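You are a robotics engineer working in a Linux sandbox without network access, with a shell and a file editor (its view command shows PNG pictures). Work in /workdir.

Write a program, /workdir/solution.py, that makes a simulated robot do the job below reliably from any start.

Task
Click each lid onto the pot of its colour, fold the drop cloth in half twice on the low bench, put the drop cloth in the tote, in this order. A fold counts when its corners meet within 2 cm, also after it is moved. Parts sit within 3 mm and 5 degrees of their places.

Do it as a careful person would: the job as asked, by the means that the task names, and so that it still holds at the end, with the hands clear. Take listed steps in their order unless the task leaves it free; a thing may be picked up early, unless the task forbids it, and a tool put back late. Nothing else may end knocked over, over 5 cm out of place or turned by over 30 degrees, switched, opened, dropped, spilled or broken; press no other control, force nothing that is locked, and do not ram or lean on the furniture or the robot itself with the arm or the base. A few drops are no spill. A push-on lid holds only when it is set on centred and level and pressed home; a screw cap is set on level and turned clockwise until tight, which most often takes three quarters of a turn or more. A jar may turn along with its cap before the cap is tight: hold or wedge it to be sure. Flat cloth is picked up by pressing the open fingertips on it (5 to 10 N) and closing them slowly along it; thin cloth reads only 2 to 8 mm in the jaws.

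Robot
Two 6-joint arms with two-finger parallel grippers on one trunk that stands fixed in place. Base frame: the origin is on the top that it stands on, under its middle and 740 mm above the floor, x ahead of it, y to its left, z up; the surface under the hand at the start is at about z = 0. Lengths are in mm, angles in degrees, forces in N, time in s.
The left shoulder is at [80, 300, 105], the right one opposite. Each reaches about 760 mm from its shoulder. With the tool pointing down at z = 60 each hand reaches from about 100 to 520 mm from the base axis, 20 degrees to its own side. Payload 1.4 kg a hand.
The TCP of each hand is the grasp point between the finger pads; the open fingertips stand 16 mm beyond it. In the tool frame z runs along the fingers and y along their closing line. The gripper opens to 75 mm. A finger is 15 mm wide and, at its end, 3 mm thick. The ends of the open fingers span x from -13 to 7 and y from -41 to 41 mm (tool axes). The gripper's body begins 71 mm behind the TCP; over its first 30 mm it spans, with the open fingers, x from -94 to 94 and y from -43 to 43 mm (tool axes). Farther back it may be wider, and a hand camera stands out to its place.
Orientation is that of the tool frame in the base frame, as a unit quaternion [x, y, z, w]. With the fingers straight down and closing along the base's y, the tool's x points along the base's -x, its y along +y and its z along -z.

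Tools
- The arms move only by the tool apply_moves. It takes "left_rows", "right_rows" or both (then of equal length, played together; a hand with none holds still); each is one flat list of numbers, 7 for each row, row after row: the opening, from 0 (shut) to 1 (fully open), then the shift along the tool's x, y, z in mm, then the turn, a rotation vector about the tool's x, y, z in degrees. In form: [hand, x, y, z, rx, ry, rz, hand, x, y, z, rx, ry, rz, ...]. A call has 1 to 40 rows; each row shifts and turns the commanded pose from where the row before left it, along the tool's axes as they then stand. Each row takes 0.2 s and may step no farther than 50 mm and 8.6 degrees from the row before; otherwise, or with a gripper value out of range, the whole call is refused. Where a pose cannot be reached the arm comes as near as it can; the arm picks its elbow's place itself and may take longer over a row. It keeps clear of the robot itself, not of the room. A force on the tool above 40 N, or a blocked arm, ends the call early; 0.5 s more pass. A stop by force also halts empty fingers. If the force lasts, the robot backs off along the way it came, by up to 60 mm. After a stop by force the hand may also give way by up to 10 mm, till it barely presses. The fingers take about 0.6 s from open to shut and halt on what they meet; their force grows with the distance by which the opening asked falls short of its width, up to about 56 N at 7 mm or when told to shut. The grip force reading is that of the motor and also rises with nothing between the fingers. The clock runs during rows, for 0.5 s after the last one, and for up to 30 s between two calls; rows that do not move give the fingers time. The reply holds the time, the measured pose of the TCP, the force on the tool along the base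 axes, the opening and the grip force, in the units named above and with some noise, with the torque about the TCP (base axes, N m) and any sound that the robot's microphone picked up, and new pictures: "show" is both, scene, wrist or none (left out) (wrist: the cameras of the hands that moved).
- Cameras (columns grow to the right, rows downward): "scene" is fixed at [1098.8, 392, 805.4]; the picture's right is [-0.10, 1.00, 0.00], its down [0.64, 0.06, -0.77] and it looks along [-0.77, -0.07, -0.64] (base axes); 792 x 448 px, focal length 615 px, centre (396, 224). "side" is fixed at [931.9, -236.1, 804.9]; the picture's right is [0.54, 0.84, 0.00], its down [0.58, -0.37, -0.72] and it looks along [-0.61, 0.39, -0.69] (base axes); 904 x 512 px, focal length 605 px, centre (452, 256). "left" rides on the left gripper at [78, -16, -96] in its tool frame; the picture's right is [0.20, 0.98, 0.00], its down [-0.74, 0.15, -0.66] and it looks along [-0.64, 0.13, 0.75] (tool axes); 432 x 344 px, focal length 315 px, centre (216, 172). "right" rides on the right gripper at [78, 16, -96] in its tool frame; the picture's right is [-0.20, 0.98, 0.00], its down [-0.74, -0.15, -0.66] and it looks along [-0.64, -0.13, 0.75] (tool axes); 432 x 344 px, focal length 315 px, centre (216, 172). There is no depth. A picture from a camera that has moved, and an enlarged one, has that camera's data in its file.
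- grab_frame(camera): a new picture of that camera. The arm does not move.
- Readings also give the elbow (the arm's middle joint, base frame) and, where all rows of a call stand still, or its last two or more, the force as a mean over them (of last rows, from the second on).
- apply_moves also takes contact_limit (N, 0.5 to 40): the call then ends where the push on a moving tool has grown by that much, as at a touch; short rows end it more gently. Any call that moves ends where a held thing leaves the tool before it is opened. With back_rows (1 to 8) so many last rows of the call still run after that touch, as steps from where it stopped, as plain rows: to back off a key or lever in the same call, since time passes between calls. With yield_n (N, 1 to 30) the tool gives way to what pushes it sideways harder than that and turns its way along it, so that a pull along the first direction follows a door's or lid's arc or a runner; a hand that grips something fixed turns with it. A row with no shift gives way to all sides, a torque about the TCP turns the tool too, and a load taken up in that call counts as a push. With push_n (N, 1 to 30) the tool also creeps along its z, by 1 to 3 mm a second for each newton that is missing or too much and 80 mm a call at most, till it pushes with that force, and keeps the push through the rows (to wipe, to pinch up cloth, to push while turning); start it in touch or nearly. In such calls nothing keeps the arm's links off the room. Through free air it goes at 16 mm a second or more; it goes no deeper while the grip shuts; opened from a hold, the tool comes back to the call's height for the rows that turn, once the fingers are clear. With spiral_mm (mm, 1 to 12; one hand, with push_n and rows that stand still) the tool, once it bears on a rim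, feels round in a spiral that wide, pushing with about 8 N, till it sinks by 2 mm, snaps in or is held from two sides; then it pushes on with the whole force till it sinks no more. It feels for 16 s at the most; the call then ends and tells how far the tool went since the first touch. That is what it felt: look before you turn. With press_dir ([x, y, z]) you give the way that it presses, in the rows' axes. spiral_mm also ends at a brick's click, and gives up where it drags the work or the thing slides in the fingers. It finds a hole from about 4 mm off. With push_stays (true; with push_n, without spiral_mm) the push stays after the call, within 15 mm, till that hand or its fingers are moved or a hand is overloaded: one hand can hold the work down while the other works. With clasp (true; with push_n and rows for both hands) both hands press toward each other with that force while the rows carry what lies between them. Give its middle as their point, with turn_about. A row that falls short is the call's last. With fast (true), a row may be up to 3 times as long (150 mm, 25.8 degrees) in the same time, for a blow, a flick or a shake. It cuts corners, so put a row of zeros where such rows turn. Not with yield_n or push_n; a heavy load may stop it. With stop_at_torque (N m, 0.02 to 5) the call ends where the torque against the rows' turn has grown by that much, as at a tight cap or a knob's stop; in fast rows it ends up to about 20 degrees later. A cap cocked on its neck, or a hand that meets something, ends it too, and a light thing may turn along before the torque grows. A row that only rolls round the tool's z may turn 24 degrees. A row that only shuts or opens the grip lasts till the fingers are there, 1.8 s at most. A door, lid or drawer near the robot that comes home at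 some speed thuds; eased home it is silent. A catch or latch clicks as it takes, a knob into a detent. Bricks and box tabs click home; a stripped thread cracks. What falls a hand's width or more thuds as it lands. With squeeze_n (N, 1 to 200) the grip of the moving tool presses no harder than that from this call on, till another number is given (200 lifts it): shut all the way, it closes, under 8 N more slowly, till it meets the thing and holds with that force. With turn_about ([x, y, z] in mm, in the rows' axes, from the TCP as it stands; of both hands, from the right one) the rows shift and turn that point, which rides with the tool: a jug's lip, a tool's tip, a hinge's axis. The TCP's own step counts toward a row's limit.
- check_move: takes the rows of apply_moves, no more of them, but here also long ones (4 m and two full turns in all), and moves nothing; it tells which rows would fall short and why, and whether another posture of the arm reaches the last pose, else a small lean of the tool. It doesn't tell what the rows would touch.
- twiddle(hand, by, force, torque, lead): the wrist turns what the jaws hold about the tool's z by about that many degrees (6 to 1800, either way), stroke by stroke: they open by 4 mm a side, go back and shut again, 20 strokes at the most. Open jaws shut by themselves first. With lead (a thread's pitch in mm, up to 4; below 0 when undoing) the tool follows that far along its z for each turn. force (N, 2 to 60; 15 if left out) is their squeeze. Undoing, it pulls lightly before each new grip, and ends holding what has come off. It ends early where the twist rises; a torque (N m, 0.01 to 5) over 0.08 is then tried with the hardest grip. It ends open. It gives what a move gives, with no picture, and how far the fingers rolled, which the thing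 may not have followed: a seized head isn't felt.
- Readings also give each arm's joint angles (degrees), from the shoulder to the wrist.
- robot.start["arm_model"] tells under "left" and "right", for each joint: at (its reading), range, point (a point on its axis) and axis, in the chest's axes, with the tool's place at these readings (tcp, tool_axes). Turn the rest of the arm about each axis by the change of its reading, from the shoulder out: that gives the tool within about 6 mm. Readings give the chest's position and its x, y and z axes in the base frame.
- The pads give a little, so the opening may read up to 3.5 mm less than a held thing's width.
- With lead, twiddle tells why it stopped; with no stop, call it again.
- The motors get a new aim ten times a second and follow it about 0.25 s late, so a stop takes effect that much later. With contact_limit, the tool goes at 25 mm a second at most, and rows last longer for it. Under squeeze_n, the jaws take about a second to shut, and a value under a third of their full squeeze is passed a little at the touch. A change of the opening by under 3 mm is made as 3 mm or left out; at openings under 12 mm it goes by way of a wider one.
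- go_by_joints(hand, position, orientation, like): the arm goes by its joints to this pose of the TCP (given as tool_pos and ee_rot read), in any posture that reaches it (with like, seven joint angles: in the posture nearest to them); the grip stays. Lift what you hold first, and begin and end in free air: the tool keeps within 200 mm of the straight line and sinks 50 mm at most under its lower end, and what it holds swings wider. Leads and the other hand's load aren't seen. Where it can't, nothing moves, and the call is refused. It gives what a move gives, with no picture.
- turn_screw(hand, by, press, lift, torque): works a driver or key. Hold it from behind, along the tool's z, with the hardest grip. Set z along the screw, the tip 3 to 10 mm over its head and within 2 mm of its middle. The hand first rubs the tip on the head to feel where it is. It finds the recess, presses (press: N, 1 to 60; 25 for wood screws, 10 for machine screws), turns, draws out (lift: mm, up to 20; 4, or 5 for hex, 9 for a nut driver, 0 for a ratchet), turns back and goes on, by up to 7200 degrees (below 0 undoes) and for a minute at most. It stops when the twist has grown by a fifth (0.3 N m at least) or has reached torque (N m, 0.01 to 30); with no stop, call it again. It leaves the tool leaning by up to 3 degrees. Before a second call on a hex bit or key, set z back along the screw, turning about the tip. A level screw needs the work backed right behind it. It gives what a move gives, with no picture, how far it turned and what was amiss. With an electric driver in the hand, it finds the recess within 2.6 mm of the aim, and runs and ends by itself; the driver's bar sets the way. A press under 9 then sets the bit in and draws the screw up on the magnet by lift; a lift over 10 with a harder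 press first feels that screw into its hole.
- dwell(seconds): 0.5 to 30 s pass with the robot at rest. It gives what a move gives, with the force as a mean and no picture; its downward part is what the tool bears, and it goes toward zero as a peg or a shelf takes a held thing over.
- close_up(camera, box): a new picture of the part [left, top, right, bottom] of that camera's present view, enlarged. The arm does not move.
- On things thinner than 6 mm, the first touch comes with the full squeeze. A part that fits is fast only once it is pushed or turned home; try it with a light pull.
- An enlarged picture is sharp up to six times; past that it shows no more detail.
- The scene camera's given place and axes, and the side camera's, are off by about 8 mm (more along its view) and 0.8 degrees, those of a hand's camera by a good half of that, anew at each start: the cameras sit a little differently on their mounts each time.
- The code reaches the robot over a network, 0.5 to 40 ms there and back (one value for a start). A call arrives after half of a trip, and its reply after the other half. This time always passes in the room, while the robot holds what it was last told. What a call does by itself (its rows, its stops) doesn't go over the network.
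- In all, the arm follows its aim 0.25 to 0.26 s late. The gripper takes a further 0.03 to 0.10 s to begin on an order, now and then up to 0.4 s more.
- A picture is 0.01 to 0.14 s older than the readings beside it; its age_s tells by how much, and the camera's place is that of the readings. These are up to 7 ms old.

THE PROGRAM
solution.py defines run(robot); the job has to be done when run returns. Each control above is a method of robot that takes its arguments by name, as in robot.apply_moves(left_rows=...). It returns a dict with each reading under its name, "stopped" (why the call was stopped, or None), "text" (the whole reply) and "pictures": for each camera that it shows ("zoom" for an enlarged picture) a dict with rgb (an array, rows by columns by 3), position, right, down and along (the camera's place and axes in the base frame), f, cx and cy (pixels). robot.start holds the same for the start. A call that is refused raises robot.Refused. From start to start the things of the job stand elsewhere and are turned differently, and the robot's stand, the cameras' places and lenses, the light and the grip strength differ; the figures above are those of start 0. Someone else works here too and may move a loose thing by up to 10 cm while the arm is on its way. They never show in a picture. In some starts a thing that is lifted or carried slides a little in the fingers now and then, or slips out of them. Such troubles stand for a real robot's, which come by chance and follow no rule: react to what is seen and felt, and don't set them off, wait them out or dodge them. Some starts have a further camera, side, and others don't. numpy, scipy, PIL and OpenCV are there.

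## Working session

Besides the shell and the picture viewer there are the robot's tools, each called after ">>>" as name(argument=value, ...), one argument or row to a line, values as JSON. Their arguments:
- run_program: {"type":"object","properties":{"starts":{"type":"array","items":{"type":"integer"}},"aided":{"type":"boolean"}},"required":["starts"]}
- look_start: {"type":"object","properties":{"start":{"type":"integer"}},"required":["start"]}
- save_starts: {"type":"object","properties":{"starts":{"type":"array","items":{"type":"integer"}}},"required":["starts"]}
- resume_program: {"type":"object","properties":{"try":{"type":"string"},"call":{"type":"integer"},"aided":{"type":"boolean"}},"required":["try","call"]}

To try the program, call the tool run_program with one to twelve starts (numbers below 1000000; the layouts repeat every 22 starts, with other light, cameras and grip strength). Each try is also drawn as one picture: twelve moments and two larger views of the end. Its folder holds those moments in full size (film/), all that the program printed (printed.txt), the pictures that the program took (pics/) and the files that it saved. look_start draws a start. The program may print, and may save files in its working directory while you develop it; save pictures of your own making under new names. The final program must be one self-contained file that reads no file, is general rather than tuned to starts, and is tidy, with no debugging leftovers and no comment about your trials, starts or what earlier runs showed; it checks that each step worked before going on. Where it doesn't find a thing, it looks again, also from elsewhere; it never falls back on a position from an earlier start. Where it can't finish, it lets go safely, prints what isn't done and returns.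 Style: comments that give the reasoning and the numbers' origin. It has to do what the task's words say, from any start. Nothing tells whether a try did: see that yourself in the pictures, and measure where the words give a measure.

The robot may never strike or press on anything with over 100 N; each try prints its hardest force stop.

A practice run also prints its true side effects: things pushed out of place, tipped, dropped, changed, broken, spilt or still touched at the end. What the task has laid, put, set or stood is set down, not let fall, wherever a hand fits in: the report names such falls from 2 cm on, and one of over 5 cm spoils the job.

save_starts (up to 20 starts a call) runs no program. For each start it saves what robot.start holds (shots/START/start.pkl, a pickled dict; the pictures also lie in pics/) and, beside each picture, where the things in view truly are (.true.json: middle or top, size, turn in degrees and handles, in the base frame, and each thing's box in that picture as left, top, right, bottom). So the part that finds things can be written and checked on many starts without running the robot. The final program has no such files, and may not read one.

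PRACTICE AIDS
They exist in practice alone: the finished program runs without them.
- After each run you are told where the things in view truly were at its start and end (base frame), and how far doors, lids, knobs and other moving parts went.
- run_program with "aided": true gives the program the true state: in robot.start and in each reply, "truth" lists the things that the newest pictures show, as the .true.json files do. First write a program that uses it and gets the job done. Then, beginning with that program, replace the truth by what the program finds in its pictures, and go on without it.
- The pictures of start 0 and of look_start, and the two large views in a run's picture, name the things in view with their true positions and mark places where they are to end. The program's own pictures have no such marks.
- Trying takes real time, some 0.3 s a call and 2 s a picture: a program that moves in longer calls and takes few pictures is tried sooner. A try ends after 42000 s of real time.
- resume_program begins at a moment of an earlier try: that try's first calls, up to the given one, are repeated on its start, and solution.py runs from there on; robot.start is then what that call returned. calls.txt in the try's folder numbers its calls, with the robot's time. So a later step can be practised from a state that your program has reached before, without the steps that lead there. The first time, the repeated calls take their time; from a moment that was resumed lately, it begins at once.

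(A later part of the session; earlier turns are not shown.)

```bash
cd /workdir; cat src/a_core.py
```

```text
import itertools

import cv2
import numpy as np
from scipy.ndimage import map_coordinates
from scipy.optimize import linear_sum_assignment
from scipy.spatial.transform import Rotation

# ----------------------------------------------------------------------------
# Geometry (mm and radians; base frame, the bench top is z = 0)
# ----------------------------------------------------------------------------

DEG = np.pi / 180
UP = np.array([0.0, 0.0, 1.0])
DOWN = np.diag([-1.0, 1.0, -1.0])  # tool axes: fingers down, closing along y


class Trouble(Exception):
    """A step has not worked; the text says why."""


def unit(v):
    v = np.asarray(v, float)
    return v / np.maximum(np.linalg.norm(v, axis=-1, keepdims=True), 1e-9)


def norm(v):
    return np.linalg.norm(v, axis=-1)


def turn(axis, angle):
    """Rotation matrices about coordinate axis 0, 1 or 2."""
    angle = np.asarray(angle, float)
    i, j = (axis + 1) % 3, (axis + 2) % 3
    m = np.zeros(angle.shape + (3, 3))
    m[..., axis, axis] = 1
    m[..., i, i] = m[..., j, j] = np.cos(angle)
    m[..., j, i] = np.sin(angle)
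    m[..., i, j] = -np.sin(angle)
    return m


def from_rotvec(v):
    return Rotation.from_rotvec(v).as_matrix()


def to_rotvec(m):
    return Rotation.from_matrix(m).as_rotvec()


def heading(v):
    v = np.asarray(v, float)
    return np.arctan2(v[..., 1], v[..., 0])


def along(angle):
    """Level unit vectors with these headings."""
    angle = np.asarray(angle, float)
    return np.stack([np.cos(angle), np.sin(angle), 0 * angle], -1)


def wrap(angle):
    return (angle + np.pi) % (2 * np.pi) - np.pi


def at_height(p, z):
    p = np.asarray(p, float)
    return np.stack([p[..., 0], p[..., 1], z + 0 * p[..., 0]], -1)


def tool_axes(yaw, lean=0.0, swing=0.0):
    """The hand turned by yaw about the vertical, its tips leant ahead about the
    closing line and swung sideways."""
    return turn(2, yaw) @ turn(1, -np.asarray(lean, float)) @ turn(0, swing) @ DOWN


def grid(*axes):
    return [a.ravel() for a in np.meshgrid(*axes, indexing="ij")]


def box_corners(centre, half):
    signs = np.array(list(itertools.product((-1, 1), repeat=3)))
    return np.asarray(centre, float) + signs * half


class View:
    """A picture with its pinhole camera; axes has the rows right, down, along."""

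    def __init__(self, picture):
        self.rgb = picture["rgb"]
        self.size = np.array(self.rgb.shape[1::-1])
        self.f = picture["f"]
        self.centre = np.array([picture["cx"], picture["cy"]]) - 0.5
        u, _, v = np.linalg.svd([picture["right"], picture["down"], picture["along"]])
        self.told = np.array(picture["position"], float), u @ v
        self.place, self.axes = self.told

    def pixel(self, points):
        q = (np.asarray(points, float) - self.place) @ self.axes.T
        return self.centre + self.f * q[..., :2] / np.maximum(q[..., 2:], 1.0)

    def ray(self, pixels):
        xy = (np.asarray(pixels, float) - self.centre) / self.f
        return unit(np.concatenate([xy, np.ones_like(xy[..., :1])], -1) @ self.axes)

    def on_level(self, pixels, z):
        d = self.ray(pixels)
        return self.place + d * ((z - self.place[2]) / np.minimum(d[..., 2], -1e-3))[..., None]

    def shows(self, points, border=2):
        u = self.pixel(points)
        return np.all((u > border) & (u < self.size - 1 - border), -1)

    def sample(self, image, points):
        """The image's values at these places in the room, 0 outside the picture."""
        u = self.pixel(points)
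        return map_coordinates(image, [u[..., 1], u[..., 0]], order=1)

    def mm_per_pixel(self, point):
        return norm(point - self.place) / self.f


# ----------------------------------------------------------------------------
# One arm: kinematics, the error of its readings, its bulk
# ----------------------------------------------------------------------------

# Link sizes from robot.start["arm_model"]. The six angles are base yaw, shoulder,
# elbow, wrist pitch, wrist swing and roll, all 0 with the upper arm upright and
# the fingers down.
SHOULDER_OUT, UPPER_ARM, FOREARM, WRIST_DROP = 20.0, 264.0, np.array([245.0, 0, 60]), 74.0
WRIST_TO_TCP = np.array([44.0, 0, 166.3])
TIP = np.array([3.0, 0, 16])  # middle of the fingers' ends, tool axes
JAW = 75.0
# Joint springs in N mm per radian, from motor torque over lag when pressing.
STIFFNESS = np.array([80.0, 80, 80, 10, 10, 10]) * 1000
BACKLASH = 0.25 * DEG  # of the base joint, behind its encoder
USUAL_POSTURE = np.array([0, 15, -5, -20, 0, 0]) * DEG


class Arm:
    def __init__(self, name, reply):
        self.name = name
        self.side = 1 if name == "left" else -1
        self.base = np.array([60.0, 300 * self.side, 105])
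        yaw = sorted([148 * self.side, -173 * self.side])
        # The elbow is kept 12 degrees short of straight, where the arm is singular.
        self.low = np.array([yaw[0], -88, -64, -178, -88, -118]) * DEG
        self.high = np.array([yaw[1], 118, 85, -2, 88, 118]) * DEG
        # Joint offsets (6), their slopes over the angle (6), and the shift (3) and
        # turn (3) of the camera on its mount: all found by the survey.
        self.errors = np.zeros(18)
        self.slack = 0.0
        self.read(reply)
        self.aim = self.reading.copy()  # what the motors are told
        self.lead = np.zeros(6)  # the part of the aim that only overcomes friction
        self.grip = self.opening / JAW
        self.unsure = 0

    def read(self, reply):
        place = np.array(reply[self.name + "_tool_pos"], float)
        axes = Rotation.from_quat(reply[self.name + "_ee_rot"]).as_matrix()
        self.reading = self.inverse(place, axes, clip=True)
        self.opening = reply[self.name + "_opening"]
        self.squeeze = reply[self.name + "_gripper_force"]

    def chain(self, q):
        """Points on the six joints and the TCP, the joints' axes, and the tool's axes."""
        q = np.asarray(q, float)
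        r1 = turn(2, q[..., 0])
        r2 = r1 @ turn(1, q[..., 1])
        r3 = r2 @ turn(1, q[..., 2])
        r4 = r3 @ turn(1, q[..., 3])
        r5 = r4 @ turn(0, q[..., 4])
        tool = r5 @ turn(2, q[..., 5]) @ DOWN
        shoulder = self.base + SHOULDER_OUT * r1[..., 0]
        elbow = shoulder + UPPER_ARM * r2[..., 2]
        pitch = elbow + r3 @ FOREARM
        wrist = pitch - WRIST_DROP * r4[..., 2]
        points = [self.base + 0 * wrist, shoulder, elbow, pitch, wrist, wrist,
                  wrist + tool @ WRIST_TO_TCP]
        axes = [r1[..., 2], r1[..., 1], r1[..., 1], r1[..., 1], r4[..., 0], r5[..., 2]]
        return np.stack(points, -2), np.stack(axes, -2), tool

    def forward(self, q):
        points, _, tool = self.chain(q)
        return points[..., 6, :], tool

    def inverse(self, place, tool, clip=False):
        """Joint angles, elbow up, for TCP poses; NaN where the arm is too short."""
        wrist = place - tool @ WRIST_TO_TCP - self.base
        yaw = heading(wrist)
        m = turn(2, -yaw) @ tool @ DOWN
        pitch = np.arctan2(m[..., 0, 2], m[..., 2, 2])
        out = norm(wrist[..., :2]) - SHOULDER_OUT + WRIST_DROP * np.sin(pitch)
        up = wrist[..., 2] + WRIST_DROP * np.cos(pitch)
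        fore = norm(FOREARM)
        cos = (out ** 2 + up ** 2 - UPPER_ARM ** 2 - fore ** 2) / (2 * UPPER_ARM * fore)
        bend = np.arccos(np.clip(cos, -1, 1))
        if not clip:
            bend = np.where(np.abs(cos) > 1, np.nan, bend)
        shoulder = np.arctan2(out, up) - np.arctan2(fore * np.sin(bend),
                                                    UPPER_ARM + fore * np.cos(bend))
        elbow = bend - np.arctan2(FOREARM[0], FOREARM[2])
        return np.stack([yaw, shoulder, elbow, pitch - shoulder - elbow,
                         np.arcsin(np.clip(-m[..., 1, 2], -1, 1)),
                         np.arctan2(m[..., 1, 0], m[..., 1, 1])], -1)

    def for_tip(self, tip, tool):
        return self.inverse(tip - tool @ TIP, tool)

    def true_angles(self, reading):
        return reading + self.errors[:6] + self.errors[6:12] * (reading - USUAL_POSTURE)

    def read_angles(self, q):
        slope = self.errors[6:12]
        return (q - self.errors[:6] + slope * USUAL_POSTURE) / (1 + slope)

    @property
    def q(self):
        """Where the links truly are."""
        return self.true_angles(self.reading) - [self.slack, 0, 0, 0, 0, 0]

    @property
    def pose(self):
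        return self.forward(self.q)

    @property
    def tip(self):
        place, tool = self.pose
        return place + tool @ TIP

    def room_in_joints(self, q):
        """The least angle to a joint's end; negative where q is out of reach."""
        reading = self.read_angles(q)
        room = np.minimum(reading - self.low, self.high - reading).min(-1)
        return np.where(np.isnan(room), -1.0, room)

    def friction(self, q):
        """How far each joint trails a slow aim. Measured by moving to and fro: the
        shoulder's share grows with the arm's reach, as its load does."""
        reach = norm((self.chain(q)[0][..., 3, :] - self.base)[..., :2])
        trail = np.zeros(np.shape(q)) + [0.27, 0, 0.85, 0.72, 0.6, 0.55]
        trail[..., 1] = np.clip(reach / 300 - 0.15, 0.4, 1.5)
        return trail * DEG

    def jacobian(self, q, point):
        points, axes, _ = self.chain(q)
        return np.cross(axes, point - points[:6]).T

    def hand_bulk(self, opening):
        """Spheres (x, y, z, radius; tool axes) that fill fingers, body and camera."""
        spheres = [(78, -16 * self.side, -100, 17), (40, -8 * self.side, -110, 10),
                   (-44, 0, -105, 34), (-44, 0, -150, 34)]
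        for sign in (-1, 1):
            # A finger is a wedge: (z, its two edges in x, its thickness).
            for z, back, front, thick in ((14.5, 0, 5, 3), (6, -6, 5, 5), (-4, -13, 4, 7),
                                          (-18, -23, 2, 11), (-35, -36, -2, 18),
                                          (-55, -62, -8, 26)):
                for x in (back, front):
                    spheres.append((x, sign * (opening + thick) / 2, z, thick / 2))
            spheres += [(x, sign * y, -80, 13) for x in (-80, -45, -10)
                        for y in (20, max(40, opening / 2 + 22))]
        return np.array(spheres, float)

    def bulk(self, q, opening=None):
        """Centres and radii of spheres that fill the arm; the links' come first."""
        points, axes, tool = self.chain(q)
        shoulder, elbow, pitch, wrist = (points[..., i, :] for i in (1, 2, 3, 4))
        links = [shoulder + (elbow - shoulder) * t for t in (0, 0.25, 0.5, 0.75, 1)]
        links += [elbow + (pitch - elbow) * t for t in (0.25, 0.5, 0.75, 1)]
        links += [wrist, wrist + 50 * axes[..., 4, :]]
        hand = self.hand_bulk(self.grip * JAW if opening is None else opening)
        placed = points[..., 6:, :] + hand[:, :3] @ np.swapaxes(tool, -1, -2)
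        radii = np.r_[50, 40, 40, 42, 52, 45, 42, 42, 48, 36, 36, hand[:, 3]]
        return np.concatenate([np.stack(links, -2), placed], -2), radii


LINK_SPHERES = 11
```

```bash
cd /workdir; cat src/b_motion.py; cat exp/e1.py; cat dev/devtools.py
```

```text
# ----------------------------------------------------------------------------
# Moving the arms
# ----------------------------------------------------------------------------

ROW_SHIFT, ROW_TURN = 49.0, 8.4 * DEG  # just under what apply_moves allows


def joint_line(q0, q1):
    steps = int(np.abs(q1 - q0).max() / (1.5 * DEG)) + 2
    return np.linspace(q0, q1, steps)


def pose_line(pose0, pose1, steps=None):
    """Places and tool axes on the straight way between two poses."""
    (p0, r0), (p1, r1) = pose0, pose1
    rotvec = to_rotvec(r0.T @ r1)
    steps = steps or int(max(norm(p1 - p0) / 5, norm(rotvec) / (1.5 * DEG))) + 2
    t = np.linspace(0, 1, steps)[:, None]
    return p0 + (p1 - p0) * t, r0 @ from_rotvec(rotvec * t)


def box_distance(points, centre, yaw, half):
    local = np.abs((points - centre) @ turn(2, yaw)) - half
    return norm(np.maximum(local, 0)) + np.minimum(local.max(-1), 0)


def post_distance(points, centre, radius, top):
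    """Distance to an upright cylinder that stands on the bench."""
    out = norm(points[..., :2] - centre[:2]) - radius
    up = points[..., 2] - top
    return np.hypot(np.maximum(out, 0), np.maximum(up, 0)) + np.minimum(np.maximum(out, up), 0)


class Mover:
    """Plays paths of true joint angles, and knows what the arms may run into."""

    def __init__(self, robot):
        self.robot = robot
        self.reply = robot.start
        self.left, self.right = Arm("left", robot.start), Arm("right", robot.start)
        self.arms = (self.left, self.right)
        self.things = []  # each has a method distance(points)
        self.sounds = ""

    def other(self, arm):
        return self.right if arm is self.left else self.left

    # -- clearance ------------------------------------------------------------

    def clearance(self, arm, q, opening=None, ignore=(), bench=True):
        """The arm's least gap to the things, the bench and the robot's fixed parts.
        With bench False the fingers may touch the bench."""
        q = np.nan_to_num(q)
        centres, radii = arm.bulk(q, opening)
        gap = centres[..., 2].copy()
        if not bench:
            gap[..., radii < 6] += 40
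        for thing in self.things:
            if thing not in ignore:
                gap = np.minimum(gap, thing.distance(centres))
        # The trunk is a post on a foot. A higher bench with bottles stands behind it.
        origin = np.zeros(3)
        gap = np.minimum(gap, post_distance(centres, origin, 55, 90))
        gap = np.minimum(gap, post_distance(centres, origin, 30, 1500))
        gap = np.minimum(gap, centres[..., 0] + 140)
        gap = np.minimum(gap, post_distance(centres, self.other(arm).base, 55, 150))
        own = post_distance(centres[..., LINK_SPHERES:, :], arm.base, 50, 150)
        upper = norm(centres[..., LINK_SPHERES:, None, :] - centres[..., None, 1:4, :])
        own = np.minimum(own, upper.min(-1) - 38)
        return np.minimum((gap - radii).min(-1), (own - radii[LINK_SPHERES:]).min(-1))

    def gap_between(self, arm, q, q_other=None):
        """The least gap between this arm at q and the other one."""
        other = self.other(arm)
        a, ra = arm.bulk(np.nan_to_num(q))
        b, rb = other.bulk(other.q if q_other is None else np.nan_to_num(q_other))
        keep = (ra > 8) | (ra < 2)  # the fingers' middles add nothing here
        d = norm(a[..., keep, None, :] - b[..., None, keep, :]) - ra[keep, None] - rb[keep]
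        return d.min((-1, -2))

    def is_free(self, arm, q, gap=15.0, **options):
        q = np.asarray(q)
        free = np.atleast_1d(arm.room_in_joints(q) > 2.5 * DEG)
        q = np.atleast_2d(q)
        if free.any():
            free[free] = self.clearance(arm, q[free], **options) > gap
        if free.any():
            free[free] = self.gap_between(arm, q[free]) > 20
        return free

    # -- playing rows ---------------------------------------------------------

    def send(self, aims, grips=None):
        """Takes each arm's aims, one a row. False if the robot stopped on the way."""
        count = len(next(iter(aims.values())))
        poses = {arm: arm.forward(np.vstack([arm.aim, aims[arm]])) for arm in aims}
        rows = {arm: [] for arm in aims}
        for k in range(count):
            steps = {arm: (p[k + 1] - p[k], to_rotvec(r[k].T @ r[k + 1]))
                     for arm, (p, r) in poses.items()}
            parts = int(max(max(norm(shift) / ROW_SHIFT, norm(rotvec) / ROW_TURN)
                            for shift, rotvec in steps.values())) + 1
            for arm, (shift, rotvec) in steps.items():
                if grips and arm in grips:
                    arm.grip = float(np.clip(grips[arm][k], 0, 1))
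                for i in range(parts):
                    axes = poses[arm][1][k] @ from_rotvec(rotvec * i / parts)
                    rows[arm].append([arm.grip, *(shift @ axes / parts), *(rotvec / parts / DEG)])
        self.sounds = ""
        for first in range(0, len(next(iter(rows.values()))), 40):
            self.take(self.robot.apply_moves(**{
                arm.name + "_rows": np.ravel(rows[arm][first:first + 40]).tolist()
                for arm in rows}))
            if self.reply["stopped"] or "out of reach" in self.reply["text"]:
                for arm in aims:
                    arm.aim, arm.lead, arm.unsure = arm.reading.copy(), np.zeros(6), 2
                return False
        for arm in aims:
            arm.aim = np.array(aims[arm][-1])
        return True

    def take(self, reply):
        self.reply = reply
        self.sounds += " ".join(line for line in reply["text"].lower().split("\n")
                                if "sound" in line or "hear" in line)
        for arm in self.arms:
            arm.read(reply)

    def follow(self, paths, speed=180.0, rest=0):
        """Plays paths of true joint angles (of equal length) together, at this speed of
        the TCP in mm/s, easing in and out. Each joint's aim leads by its friction."""
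        cost = 0
        for arm, path in paths.items():
            if np.isnan(path).any():
                raise Trouble(f"the {arm.name} arm cannot reach")
            place, tool = arm.forward(path)
            angle = norm(to_rotvec(np.swapaxes(tool[:-1], 1, 2) @ tool[1:]))
            angle = np.maximum(angle, np.abs(np.diff(path, axis=0)).max(1) / 1.5)
            cost = np.maximum(cost, np.maximum(norm(np.diff(place, axis=0)) / (0.2 * speed),
                                               angle / (DEG * np.clip(speed / 25, 3, 7.5))))
        cost = np.r_[0, np.cumsum(cost + 1e-9)]
        count = int(cost[-1] + 2.5)
        pace = np.minimum(1, np.minimum(np.arange(1, count + 1) / 2, np.arange(count, 0, -1) / 3))
        marks = np.cumsum(pace) / pace.sum() * cost[-1]
        aims = {}
        for arm, path in paths.items():
            wanted = arm.read_angles(np.stack([np.interp(marks, cost, j) for j in path.T], 1))
            trail = arm.friction(wanted)
            trail[:, 0] += BACKLASH
            now = arm.reading - [arm.slack, 0, 0, 0, 0, 0]
            leads = []
            for step, most in zip(np.diff(np.vstack([now, wanted]), axis=0), trail):
                # The lead builds up over the first half degree of a joint's travel.
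                arm.lead = np.clip(arm.lead + 4 * step, -most, most)
                arm.slack = np.clip(arm.slack + 4 * step[0], -BACKLASH, BACKLASH)
                leads.append(arm.lead)
            aims[arm] = np.clip(wanted + leads, arm.low - DEG, arm.high + DEG)
            aims[arm] = np.vstack([aims[arm]] + [aims[arm][-1]] * rest)
        if not self.send(aims):
            return False
        for arm, path in paths.items():
            if arm.unsure:
                # After a stop the robot's own aim is not known; it shows in the next moves.
                arm.aim += 0.7 * (arm.q - path[-1])
                arm.unsure -= 1
        return True

    def wait(self, arm, rows=2):
        return self.send({arm: [arm.aim] * rows})

    def set_jaws(self, openings, rows=1):
        """Brings the jaws of these arms to these widths in so many rows."""
        grips = {arm: np.linspace(arm.grip, width / JAW, rows + 1)[1:]
                 for arm, width in openings.items()}
        return self.send({arm: [arm.aim] * rows for arm in openings}, grips)

    def straight(self, arm, place, tool=None, speed=120.0, rest=0):
        pose = arm.pose
        line = pose_line(pose, (place, pose[1] if tool is None else tool))
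        return self.follow({arm: arm.inverse(*line)}, speed, rest)

    def nudge(self, arm, shift):
        """A small, exact shift of the fingertips by the three big joints. A joint that
        turns back must first wind its spring through the friction to the other side."""
        step = np.linalg.solve(arm.jacobian(arm.q, arm.tip)[:, :3], shift)
        most = arm.friction(arm.q)[:3]
        most[0] += BACKLASH
        worth_it = np.abs(step) > 0.05 * DEG
        turning = worth_it & (step * arm.lead[:3] < 0.5 * np.abs(step) * most)
        lead = np.where(turning, np.sign(step) * most * 0.8, arm.lead[:3])
        aim = arm.aim + np.r_[step * worth_it + lead - arm.lead[:3], 0, 0, 0]
        arm.lead[:3] = lead
        if worth_it[0]:
            arm.slack = np.sign(step[0]) * BACKLASH
        start = arm.aim
        return self.send({arm: [start + (aim - start) * t for t in (0.5, 0.85, 1, 1)]})

    def settle(self, arm, tip, tolerance=1.5, tries=4):
        for _ in range(tries):
            error = tip - arm.tip
            if norm(error) < tolerance or not self.nudge(arm, error):
                break

    # -- free travel ----------------------------------------------------------

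    def route(self, arm, goal):
        """A clear path to the goal: the straight one in the joints, or over postures
        with the hand raised and drawn in."""
        start = arm.q
        need = min(25.0, 0.8 * self.clearance(arm, np.array([start, goal])).min() - 1)
        apart = min(25.0, 0.8 * self.gap_between(arm, np.array([start, goal])).min() - 1)

        def raised(q, shoulder, elbow):
            pitch = min(-8 * DEG, q[1:4].sum() - (shoulder + elbow) * DEG)
            return np.r_[q[0], shoulder * DEG, elbow * DEG, pitch, 0.5 * q[4], q[5]]

        def lifted(q, by):
            return q - np.array([0, by, by, -by / 2, 0, 0]) * DEG

        options = [[]]
        for by in (6, 12, 20):
            options += [[lifted((start + goal) / 2, by)], [lifted(start, by), lifted(goal, by)]]
        for posture in ((0, -15), (-20, 0), (-35, 15)):
            high = [raised(start, *posture), raised(goal, *posture)]
            options += [high, [lifted(start, 8), *high, lifted(goal, 8)]]
        for vias in options:
            stops = [start, *(np.clip(v, arm.low + 6 * DEG, arm.high - 6 * DEG) for v in vias), goal]
            path = np.vstack([joint_line(a, b) for a, b in zip(stops, stops[1:])])
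            if (self.clearance(arm, path).min() > need
                    and self.gap_between(arm, path).min() > apart):
                return path
        return None

    def travel(self, arm, goal, speed=240.0, rest=0):
        for _ in range(2):
            path = self.route(arm, goal)
            if path is None:
                raise Trouble(f"no clear way for the {arm.name} arm")
            if self.follow({arm: path}, speed, rest):
                return
        raise Trouble(f"the {arm.name} arm was stopped: {self.reply['stopped']}")
def run(robot):
    m=Mover(robot);arm=m.right;rng=np.random.default_rng(0)
    for k in range(7):
        p=np.array([rng.uniform(250,580),rng.uniform(-500,-250),110.])
        az=heading(p-arm.base);r=norm((p-arm.base)[:2])
        R=tool_axes(az+rng.uniform(-.5,.5)*(r<400),max(10,(r-330)/5.5)*DEG)
        q=arm.for_tip(p+[0,0,50],R)
        m.travel(arm,q);print('travel',r.round(),arm.tip-p-[0,0,50],(arm.q-q)/DEG)
        m.straight(arm,p-R@TIP,R,speed=80,rest=1);print('  down',arm.tip-p,(arm.q-arm.for_tip(p,R))/DEG)
        for i in range(3):
            m.nudge(arm,p-arm.tip);print('  nudge',arm.tip-p)
        p=p+rng.uniform(-2,2,3)
        for i in range(3):
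            m.nudge(arm,p-arm.tip);print('  nudge2',arm.tip-p)
    place,R=arm.forward(arm.reading)
    r=robot.go_by_joints(hand='right',position=place.tolist(),orientation=Rotation.from_matrix(R).as_quat().tolist());print(m.reply['clock'],r['text'])
import pickle, time
np.set_printoptions(precision=1, suppress=True, linewidth=170)
_take = Mover.take
def take(self, reply):
    _take(self, reply)
    extra = [l for l in reply['text'].split('\n') if not any(l.startswith(a) for a in ('clock', 'left_', 'right_', 'chest', 'left joints', 'right joints'))]
    if extra or reply['stopped']: print('   !', reply['clock'], reply['stopped'], extra)
Mover.take = take
```

View /workdir/start0/pics/000_scene.png

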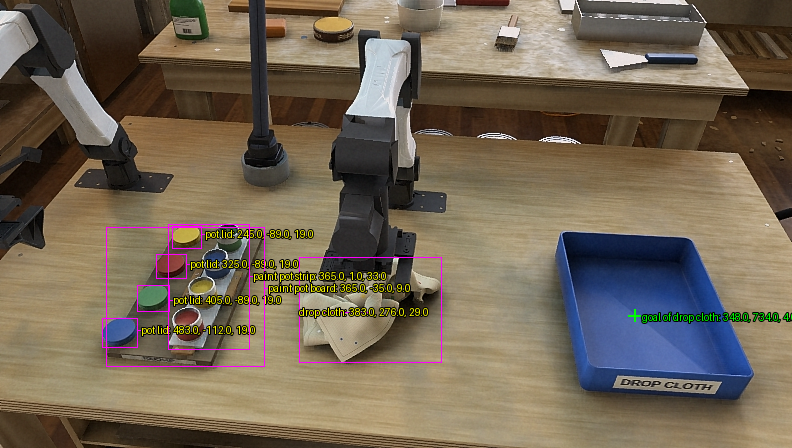

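```bash
cd /workdir; cat dev/cam.py dev/pics.py dev/pots0.py truth.py; python3 -c "
import truth,json
for t in truth.things(0).values() if isinstance(truth.things(0),dict) else truth.things(0): print(t)"
```

```text
import numpy as np, json, cv2
class View:
    def __init__(s,p):
        s.rgb=p.get('rgb');s.c=np.array(p['position'],float)
        M=np.array([p['right'],p['down'],p['along']],float);u,_,v=np.linalg.svd(M);s.M=u@v
        s.f,s.cx,s.cy=p['f'],p['cx'],p['cy']
    def px(s,P):
        q=(np.asarray(P,float)-s.c)@s.M.T
        return np.stack([s.cx+s.f*q[...,0]/q[...,2]-.5,s.cy+s.f*q[...,1]/q[...,2]-.5],-1)
    def ray(s,uv):
        uv=np.asarray(uv,float)
        d=np.stack([(uv[...,0]+.5-s.cx)/s.f,(uv[...,1]+.5-s.cy)/s.f,np.ones(uv.shape[:-1])],-1)@s.M
        return d/np.linalg.norm(d,axis=-1,keepdims=True)
    def on(s,uv,z=0):
        d=s.ray(uv);return s.c+d*((z-s.c[2])/d[...,2])[...,None]
    def box(s,P,pad=0):
        u=s.px(P).reshape(-1,2);H,W=s.rgb.shape[:2]
        lo=np.maximum(u.min(0)-pad,0);hi=np.minimum(u.max(0)+pad,[W,H])
        return [int(lo[0]),int(lo[1]),int(np.ceil(hi[0])),int(np.ceil(hi[1]))]
def load(path):
    path=path.replace('.png','')
    p=json.load(open(path+'.json'));p['rgb']=cv2.imread(path+'.png')[:,:,::-1].copy();return View(p)
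def cube(c,r):
    r=np.ones(3)*r
    return np.array(c)+np.array([[i,j,k] for i in(-1,1) for j in(-1,1) for k in(-1,1)])*r
def sheet(ims,cols,path,w=None):
    H=max(i.shape[0] for i in ims);W=max(i.shape[1] for i in ims)
    out=np.zeros((H*((len(ims)+cols-1)//cols),W*cols,3),np.uint8)
    for k,i in enumerate(ims):
        if i.ndim==2: i=np.dstack([i]*3)
        out[k//cols*H:k//cols*H+i.shape[0],k%cols*W:k%cols*W+i.shape[1]]=i
    if w and out.shape[1]>w: out=cv2.resize(out,None,fx=w/out.shape[1],fy=w/out.shape[1],interpolation=cv2.INTER_AREA)
    cv2.imwrite(path,out[:,:,::-1])
import sys,glob
from cam import *
run=glob.glob('/workdir/runs/'+sys.argv[1]+'*')[0]
pat=sys.argv[2] if len(sys.argv)>2 else ''
cols=int(sys.argv[3]) if len(sys.argv)>3 else 4
a,z=(int(sys.argv[4]),int(sys.argv[5])) if len(sys.argv)>5 else (1,9999)
import re
fs=[f for f in sorted(glob.glob(run+'/pics/*.png'),key=lambda f:int(f.split('/')[-1].split('_')[0])) if re.search(pat,f.split('/')[-1]) and a<=int(f.split('/')[-1].split('_')[0])<=z]
ims=[]
W=1600//cols
for f in fs:
    im=cv2.imread(f)[:,:,::-1];k=min(W/im.shape[1],W*.66/im.shape[0]);im=cv2.resize(im,None,fx=k,fy=k,interpolation=cv2.INTER_AREA)
    cv2.putText(im,f.split('/')[-1][:-4],(4,14),0,.45,(255,0,255),1);ims.append(im)
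print(len(ims));sheet(ims,cols,'/workdir/view/a.png')
import numpy as np, cv2
from scipy.ndimage import map_coordinates
from scipy.optimize import least_squares
from cam import *
from kin import *
COL={'red':(358,22,.40),'yellow':(52,11,.55),'green':(135,40,.28),'blue':(220,22,.42)}
def score(rgb):
    hsv=cv2.cvtColor(cv2.GaussianBlur(rgb.astype(np.float32)/255,(0,0),.7),cv2.COLOR_RGB2HSV)
    out={}
    for k,(h,w,s) in COL.items():
        dh=np.abs((hsv[...,0]-h+180)%360-180)
        out[k]=np.clip(2-dh/w*1.3,0,1)*np.clip((hsv[...,1]-s)/.25+.5,0,1)*np.clip((hsv[...,2]-.08)/.08,0,1)
    return out
G=dict(ro=22.,ri=19.5,zr=54.,zb1=38.,zb0=16.,zp=44.,rl=25.,zt=25.,z0=12.)
ANG=np.linspace(0,2*np.pi,48,endpoint=False);U=np.c_[np.cos(ANG),np.sin(ANG),0*ANG];Z=np.array([0,0,1.])
def curves(c,kind,xy,g):
    "points, 3D direction from the coloured side out, id"
    o=np.array([xy[0],xy[1],0.]);d=c-o;d=d/np.linalg.norm(d[:2]);f=U[:,:2]@d[:2]
    if kind=='lid':
        return [('rl','zt',f<-.15,Z*0+0,1),('rl','z0',f>.3,Z*0,1)]
    return [('ri','zr',f>.45,Z*0,1),('ri','zp',f<-.3,Z*0,1),('ro','zb1',f>.35,Z,0),('ro','zb0',f>.35,-Z,0)]
def hidden(P,c,objs,me):
    bad=np.zeros(len(P),bool)
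    for j,(col,kind,xy) in enumerate(objs):
        if j==me: continue
        r,z1=(27,26) if kind=='lid' else (24,55)
        d=c-P;t1=np.clip((z1-P[:,2])/d[:,2],0,None)
        t=np.clip(((np.array(xy)-P[:,:2])*d[:,:2]).sum(1)/(d[:,:2]**2).sum(1),0,t1)
        bad|=(np.linalg.norm(P[:,:2]+d[:,:2]*t[:,None]-xy,axis=1)<r)&(t1>0)
    return bad
def match(v,S,objs,g,rng):
    out=[];H,W=v.rgb.shape[:2];ts=np.arange(-rng-2,rng+2.01,.5)
    dark=cv2.dilate((v.rgb.max(2)<45).astype(np.uint8),np.ones((3,3)))
    for j,(col,kind,xy) in enumerate(objs):
        for rk,zk,m,dz,dr in curves(v.c,kind,xy,g):
            u=U[m];P=np.array([*xy,g[zk]])+g[rk]*u
            if not len(P): continue
            a=v.px(P);t=v.px(P+np.cross(Z,u)*.1)-a;n=np.c_[t[:,1],-t[:,0]];n/=np.linalg.norm(n,axis=1)[:,None]
            n*=np.sign(((v.px(P+(dz+dr*u)*.1)-a)*n).sum(1))[:,None]
            ok=(a[:,0]>3)&(a[:,0]<W-4)&(a[:,1]>3)&(a[:,1]<H-4)&~hidden(P,v.c,objs,j)
            q=a[:,None]+ts[None,:,None]*n[:,None]
            pr=map_coordinates(S[col],[q[...,1],q[...,0]],order=1,mode='nearest')
            dr_=pr[:,:-6]-pr[:,6:];tt=ts[3:-3];k=(dr_*(1-.3*(tt/rng)**2)).argmax(1)
            for i in np.where(ok&(dr_[np.arange(len(k)),k]>.4))[0]:
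                w=np.clip(pr[i,k[i]:k[i]+6]-pr[i,k[i]+1:k[i]+7],0,None);s=(w*(ts[k[i]:k[i]+6]+.25)).sum()/w.sum()
                e=a[i]+s*n[i];o=np.clip(np.round(e+3*n[i]).astype(int),0,[W-1,H-1])
                if dark[o[1],o[0]]: continue
                out.append((j,rk,zk,u[i],e,n[i]))
    return out
def moved(v,x):
    w=View.__new__(View);w.__dict__=dict(v.__dict__);w.c=v.c+x[:3];w.M=v.M@Ro.from_rotvec(np.radians(x[3:6])).as_matrix().T;return w
def resid(v,m,objs,g):
    P=np.array([[*objs[j][2],g[zk]]+g[rk]*u for j,rk,zk,u,e,n in m]);E=np.array([k[4] for k in m]);N=np.array([k[5] for k in m])
    return ((v.px(P)-E)*N).sum(1)
def coarse(v,S,objs,g,R=60):
    H,W=v.rgb.shape[:2];tot=0
    for col in COL:
        t=np.zeros((H,W),np.float32)
        for c,kind,xy in objs:
            if c!=col: continue
            for r,zs in ([(25,(12,25))] if kind=='lid' else [(17,(46,)),(20,(18,30))]):
                P=np.vstack([np.array([*xy,z])+r*U for z in zs]);cv2.fillConvexPoly(t,cv2.convexHull(np.clip(v.px(P),-2000,2000).astype(np.int32)),1)
        tot=tot+cv2.matchTemplate(cv2.copyMakeBorder(S[col].astype(np.float32),R,R,R,R,0),t,cv2.TM_CCORR)
    dy,dx=np.array(np.unravel_index(tot.argmax(),tot.shape))-R
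    rv=v.M.T@np.array([dy,-dx,0])/v.f
    return moved(v,np.r_[0,0,0,np.degrees(rv)])
def pnp(v,objs,g,rngs=(14,10,6,4,3,2),prior=(30,10)):
    S=score(v.rgb);v=coarse(v,S,objs,g)
    for rng in rngs:
        m=match(v,S,objs,g,rng)
        if len(m)<30: return None,m,9
        r=least_squares(lambda x:np.r_[resid(moved(v,x),m,objs,g),x[:3]/prior[0],x[3:]/prior[1]],np.zeros(6),loss='soft_l1',f_scale=rng/5)
        v=moved(v,r.x)
    return v,m,np.median(np.abs(r.fun))
def objects(truth):
    L=sorted([t['centre'] for t in truth if t['name']=='pot lid']);s=[t for t in truth if t['name']=='paint pot strip'][0]['centre']
    return [(c,'lid',np.array(l[:2])) for c,l in zip(('yellow','red','green','blue'),L)]+[(c,'pot',np.array([s[0]+d,s[1]])) for c,d in zip(('green','blue','yellow','red'),(-105,-35,35,105))]
def draw(v,m,objs,g,k=2):
    im=cv2.resize(v.rgb,None,fx=k,fy=k)
    for j,rk,zk,u,e,n in m:
        cv2.circle(im,tuple(np.round((e+.5)*k-.5).astype(int)),1,(255,0,255),-1)
    for j,(col,kind,xy) in enumerate(objs):
        for rk,zk,mm,_,_ in curves(v.c,kind,xy,g):
            for a in v.px(np.array([*xy,g[zk]])+g[rk]*U[mm]): cv2.circle(im,tuple(np.round((a+.5)*k-.5).astype(int)),1,(0,255,255),-1)
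    return im
import json,glob
def things(s):
    out=[]
    for c in ('scene','side','left','right'):
        try: d=json.load(open(f'/workdir/shots/{s}/pics/000_{c}.true.json'))
        except FileNotFoundError: continue
        for t in d['things']:
            k={a:b for a,b in t.items() if a!='box'}
            if k not in out: out.append(k)
    return out
{'name': 'pot lid', 'centre': [405.0, -89.0, 19.0], 'size': [50.0, 50.0, 13.0], 'yaw': 90.0, 'tilt': 0, 'foot_top_z': [12.0, 25.0]}
{'name': 'pot lid', 'centre': [483.0, -112.0, 19.0], 'size': [50.0, 50.0, 13.0], 'yaw': 87.0, 'tilt': 0, 'foot_top_z': [12.0, 25.0]}
{'name': 'pot lid', 'centre': [245.0, -89.0, 19.0], 'size': [50.0, 50.0, 13.0], 'yaw': 90.0, 'tilt': 0, 'foot_top_z': [12.0, 25.0]}
{'name': 'pot lid', 'centre': [325.0, -89.0, 19.0], 'size': [50.0, 50.0, 13.0], 'yaw': 90.0, 'tilt': 0, 'foot_top_z': [12.0, 25.0]}
{'name': 'drop cloth', 'centre': [383.0, 276.0, 29.0], 'corners': [[468.0, 184.0, 1.0], [447.0, 317.0, 32.0], [292.0, 377.0, 1.0], [316.0, 182.0, 6.0]], 'top_z': 94.0, 'own_corners': [[292.0, 377.0, 1.0], [366.0, 292.0, 1.0], [316.0, 182.0, 6.0], [492.0, 251.0, 2.0]], 'lies_open': 0.16}
{'name': 'low bench', 'top': [200.0, 330.0, 0.0], 'size': [1480.0, 800.0], 'yaw': 90.0}
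{'name': 'tote', 'top': [348.0, 734.0, 4.0], 'size': [228.0, 298.0], 'yaw': 92.0}
{'name': 'paint pot board', 'centre': [365.0, -35.0, 9.0], 'size': [170.0, 310.0, 18.0], 'yaw': 90.0, 'tilt': 0, 'foot_top_z': [0.0, 18.0]}
{'name': 'paint pot strip', 'centre': [365.0, 1.0, 33.0], 'size': [56.0, 266.0, 42.0], 'yaw': 90.0, 'tilt': 0, 'foot_top_z': [12.0, 54.0]}
```

```bash
cd /workdir/dev; ls ../runs/006_start9/pics | head -8; ls ../runs/006_start9/pics | wc -l; python3 pics.py 006_start9 'right|left' 5 1 30; cat an4.py; cat ../runs/006_start9/calls.txt | head -12
```

```text
000_left.json
000_left.png
000_right.json
000_right.png
000_scene.json
000_scene.png
000_side.json
000_side.png
76
1
from cam import *
from kin import *
import pickle
np.set_printoptions(precision=2,suppress=True,linewidth=170)
ims=[]
for s in range(0,24):
    d=pickle.load(open(f'../shots/{s}/start.pkl','rb'))
    for h in ('left','right'):
        p=np.array(d[h+'_tool_pos']);R=Ro.from_quat(d[h+'_ee_rot']).as_matrix();v=View(d['pictures'][h])
        if s<3: print(h,R.T@(v.c-p),(v.M@R).ravel(),v.f)
        if s<12:
          for y in (-38.5,38.5):
            u=v.px(p+R@[0,y,16]);a=np.round(u).astype(int)
            im=cv2.resize(v.rgb[a[1]-25:a[1]+25,a[0]-25:a[0]+25],None,fx=3,fy=3,interpolation=cv2.INTER_CUBIC)
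            cv2.circle(im,(76,76),2,(255,0,0),-1);ims.append(im)
sheet(ims,12,'../view/a.png')
1 1.4 s apply_moves
2 2.5 s apply_moves
3 4.6 s apply_moves
4 5.5 s apply_moves
5 9.3 s apply_moves
6 10.2 s apply_moves
7 13.9 s apply_moves
8 14.8 s apply_moves
9 18.5 s apply_moves
10 19.4 s apply_moves
11 21.8 s apply_moves
12 24.1 s apply_moves
```

View /workdir/view/a.png

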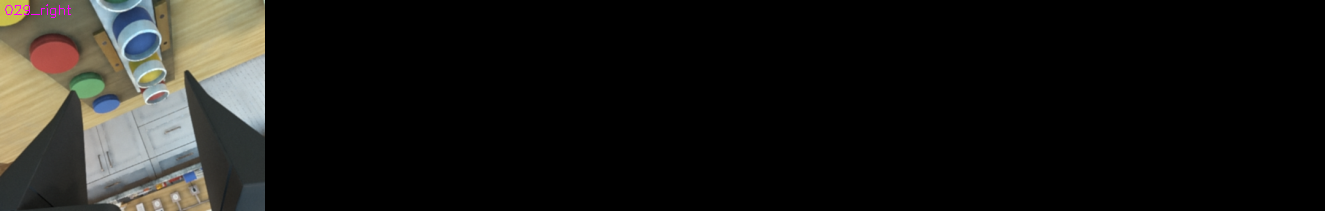

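```bash
cd /workdir/dev; python3 an4.py; cp ../view/a.png ../view/b.png; python3 pics.py 006_start9 'right|left' 5 30 90
```

```text
left [ 77.32 -14.86 -96.41] [ 0.2   0.98 -0.   -0.74  0.15 -0.66 -0.64  0.13  0.75] 314.9
right [ 78.2   16.86 -95.62] [-0.2   0.98 -0.   -0.74 -0.15 -0.66 -0.64 -0.13  0.75] 314.9
left [ 77.24 -15.31 -96.38] [ 0.2   0.98  0.   -0.74  0.15 -0.66 -0.64  0.13  0.75] 314.9
right [ 78.19  17.41 -95.76] [-0.2   0.98 -0.   -0.74 -0.15 -0.66 -0.64 -0.13  0.75] 314.9
left [ 77.2  -15.31 -96.28] [ 0.2   0.98  0.   -0.74  0.15 -0.66 -0.64  0.13  0.76] 314.9
right [ 78.    16.92 -96.01] [-0.2   0.98  0.   -0.74 -0.15 -0.66 -0.64 -0.13  0.75] 314.9
15
```

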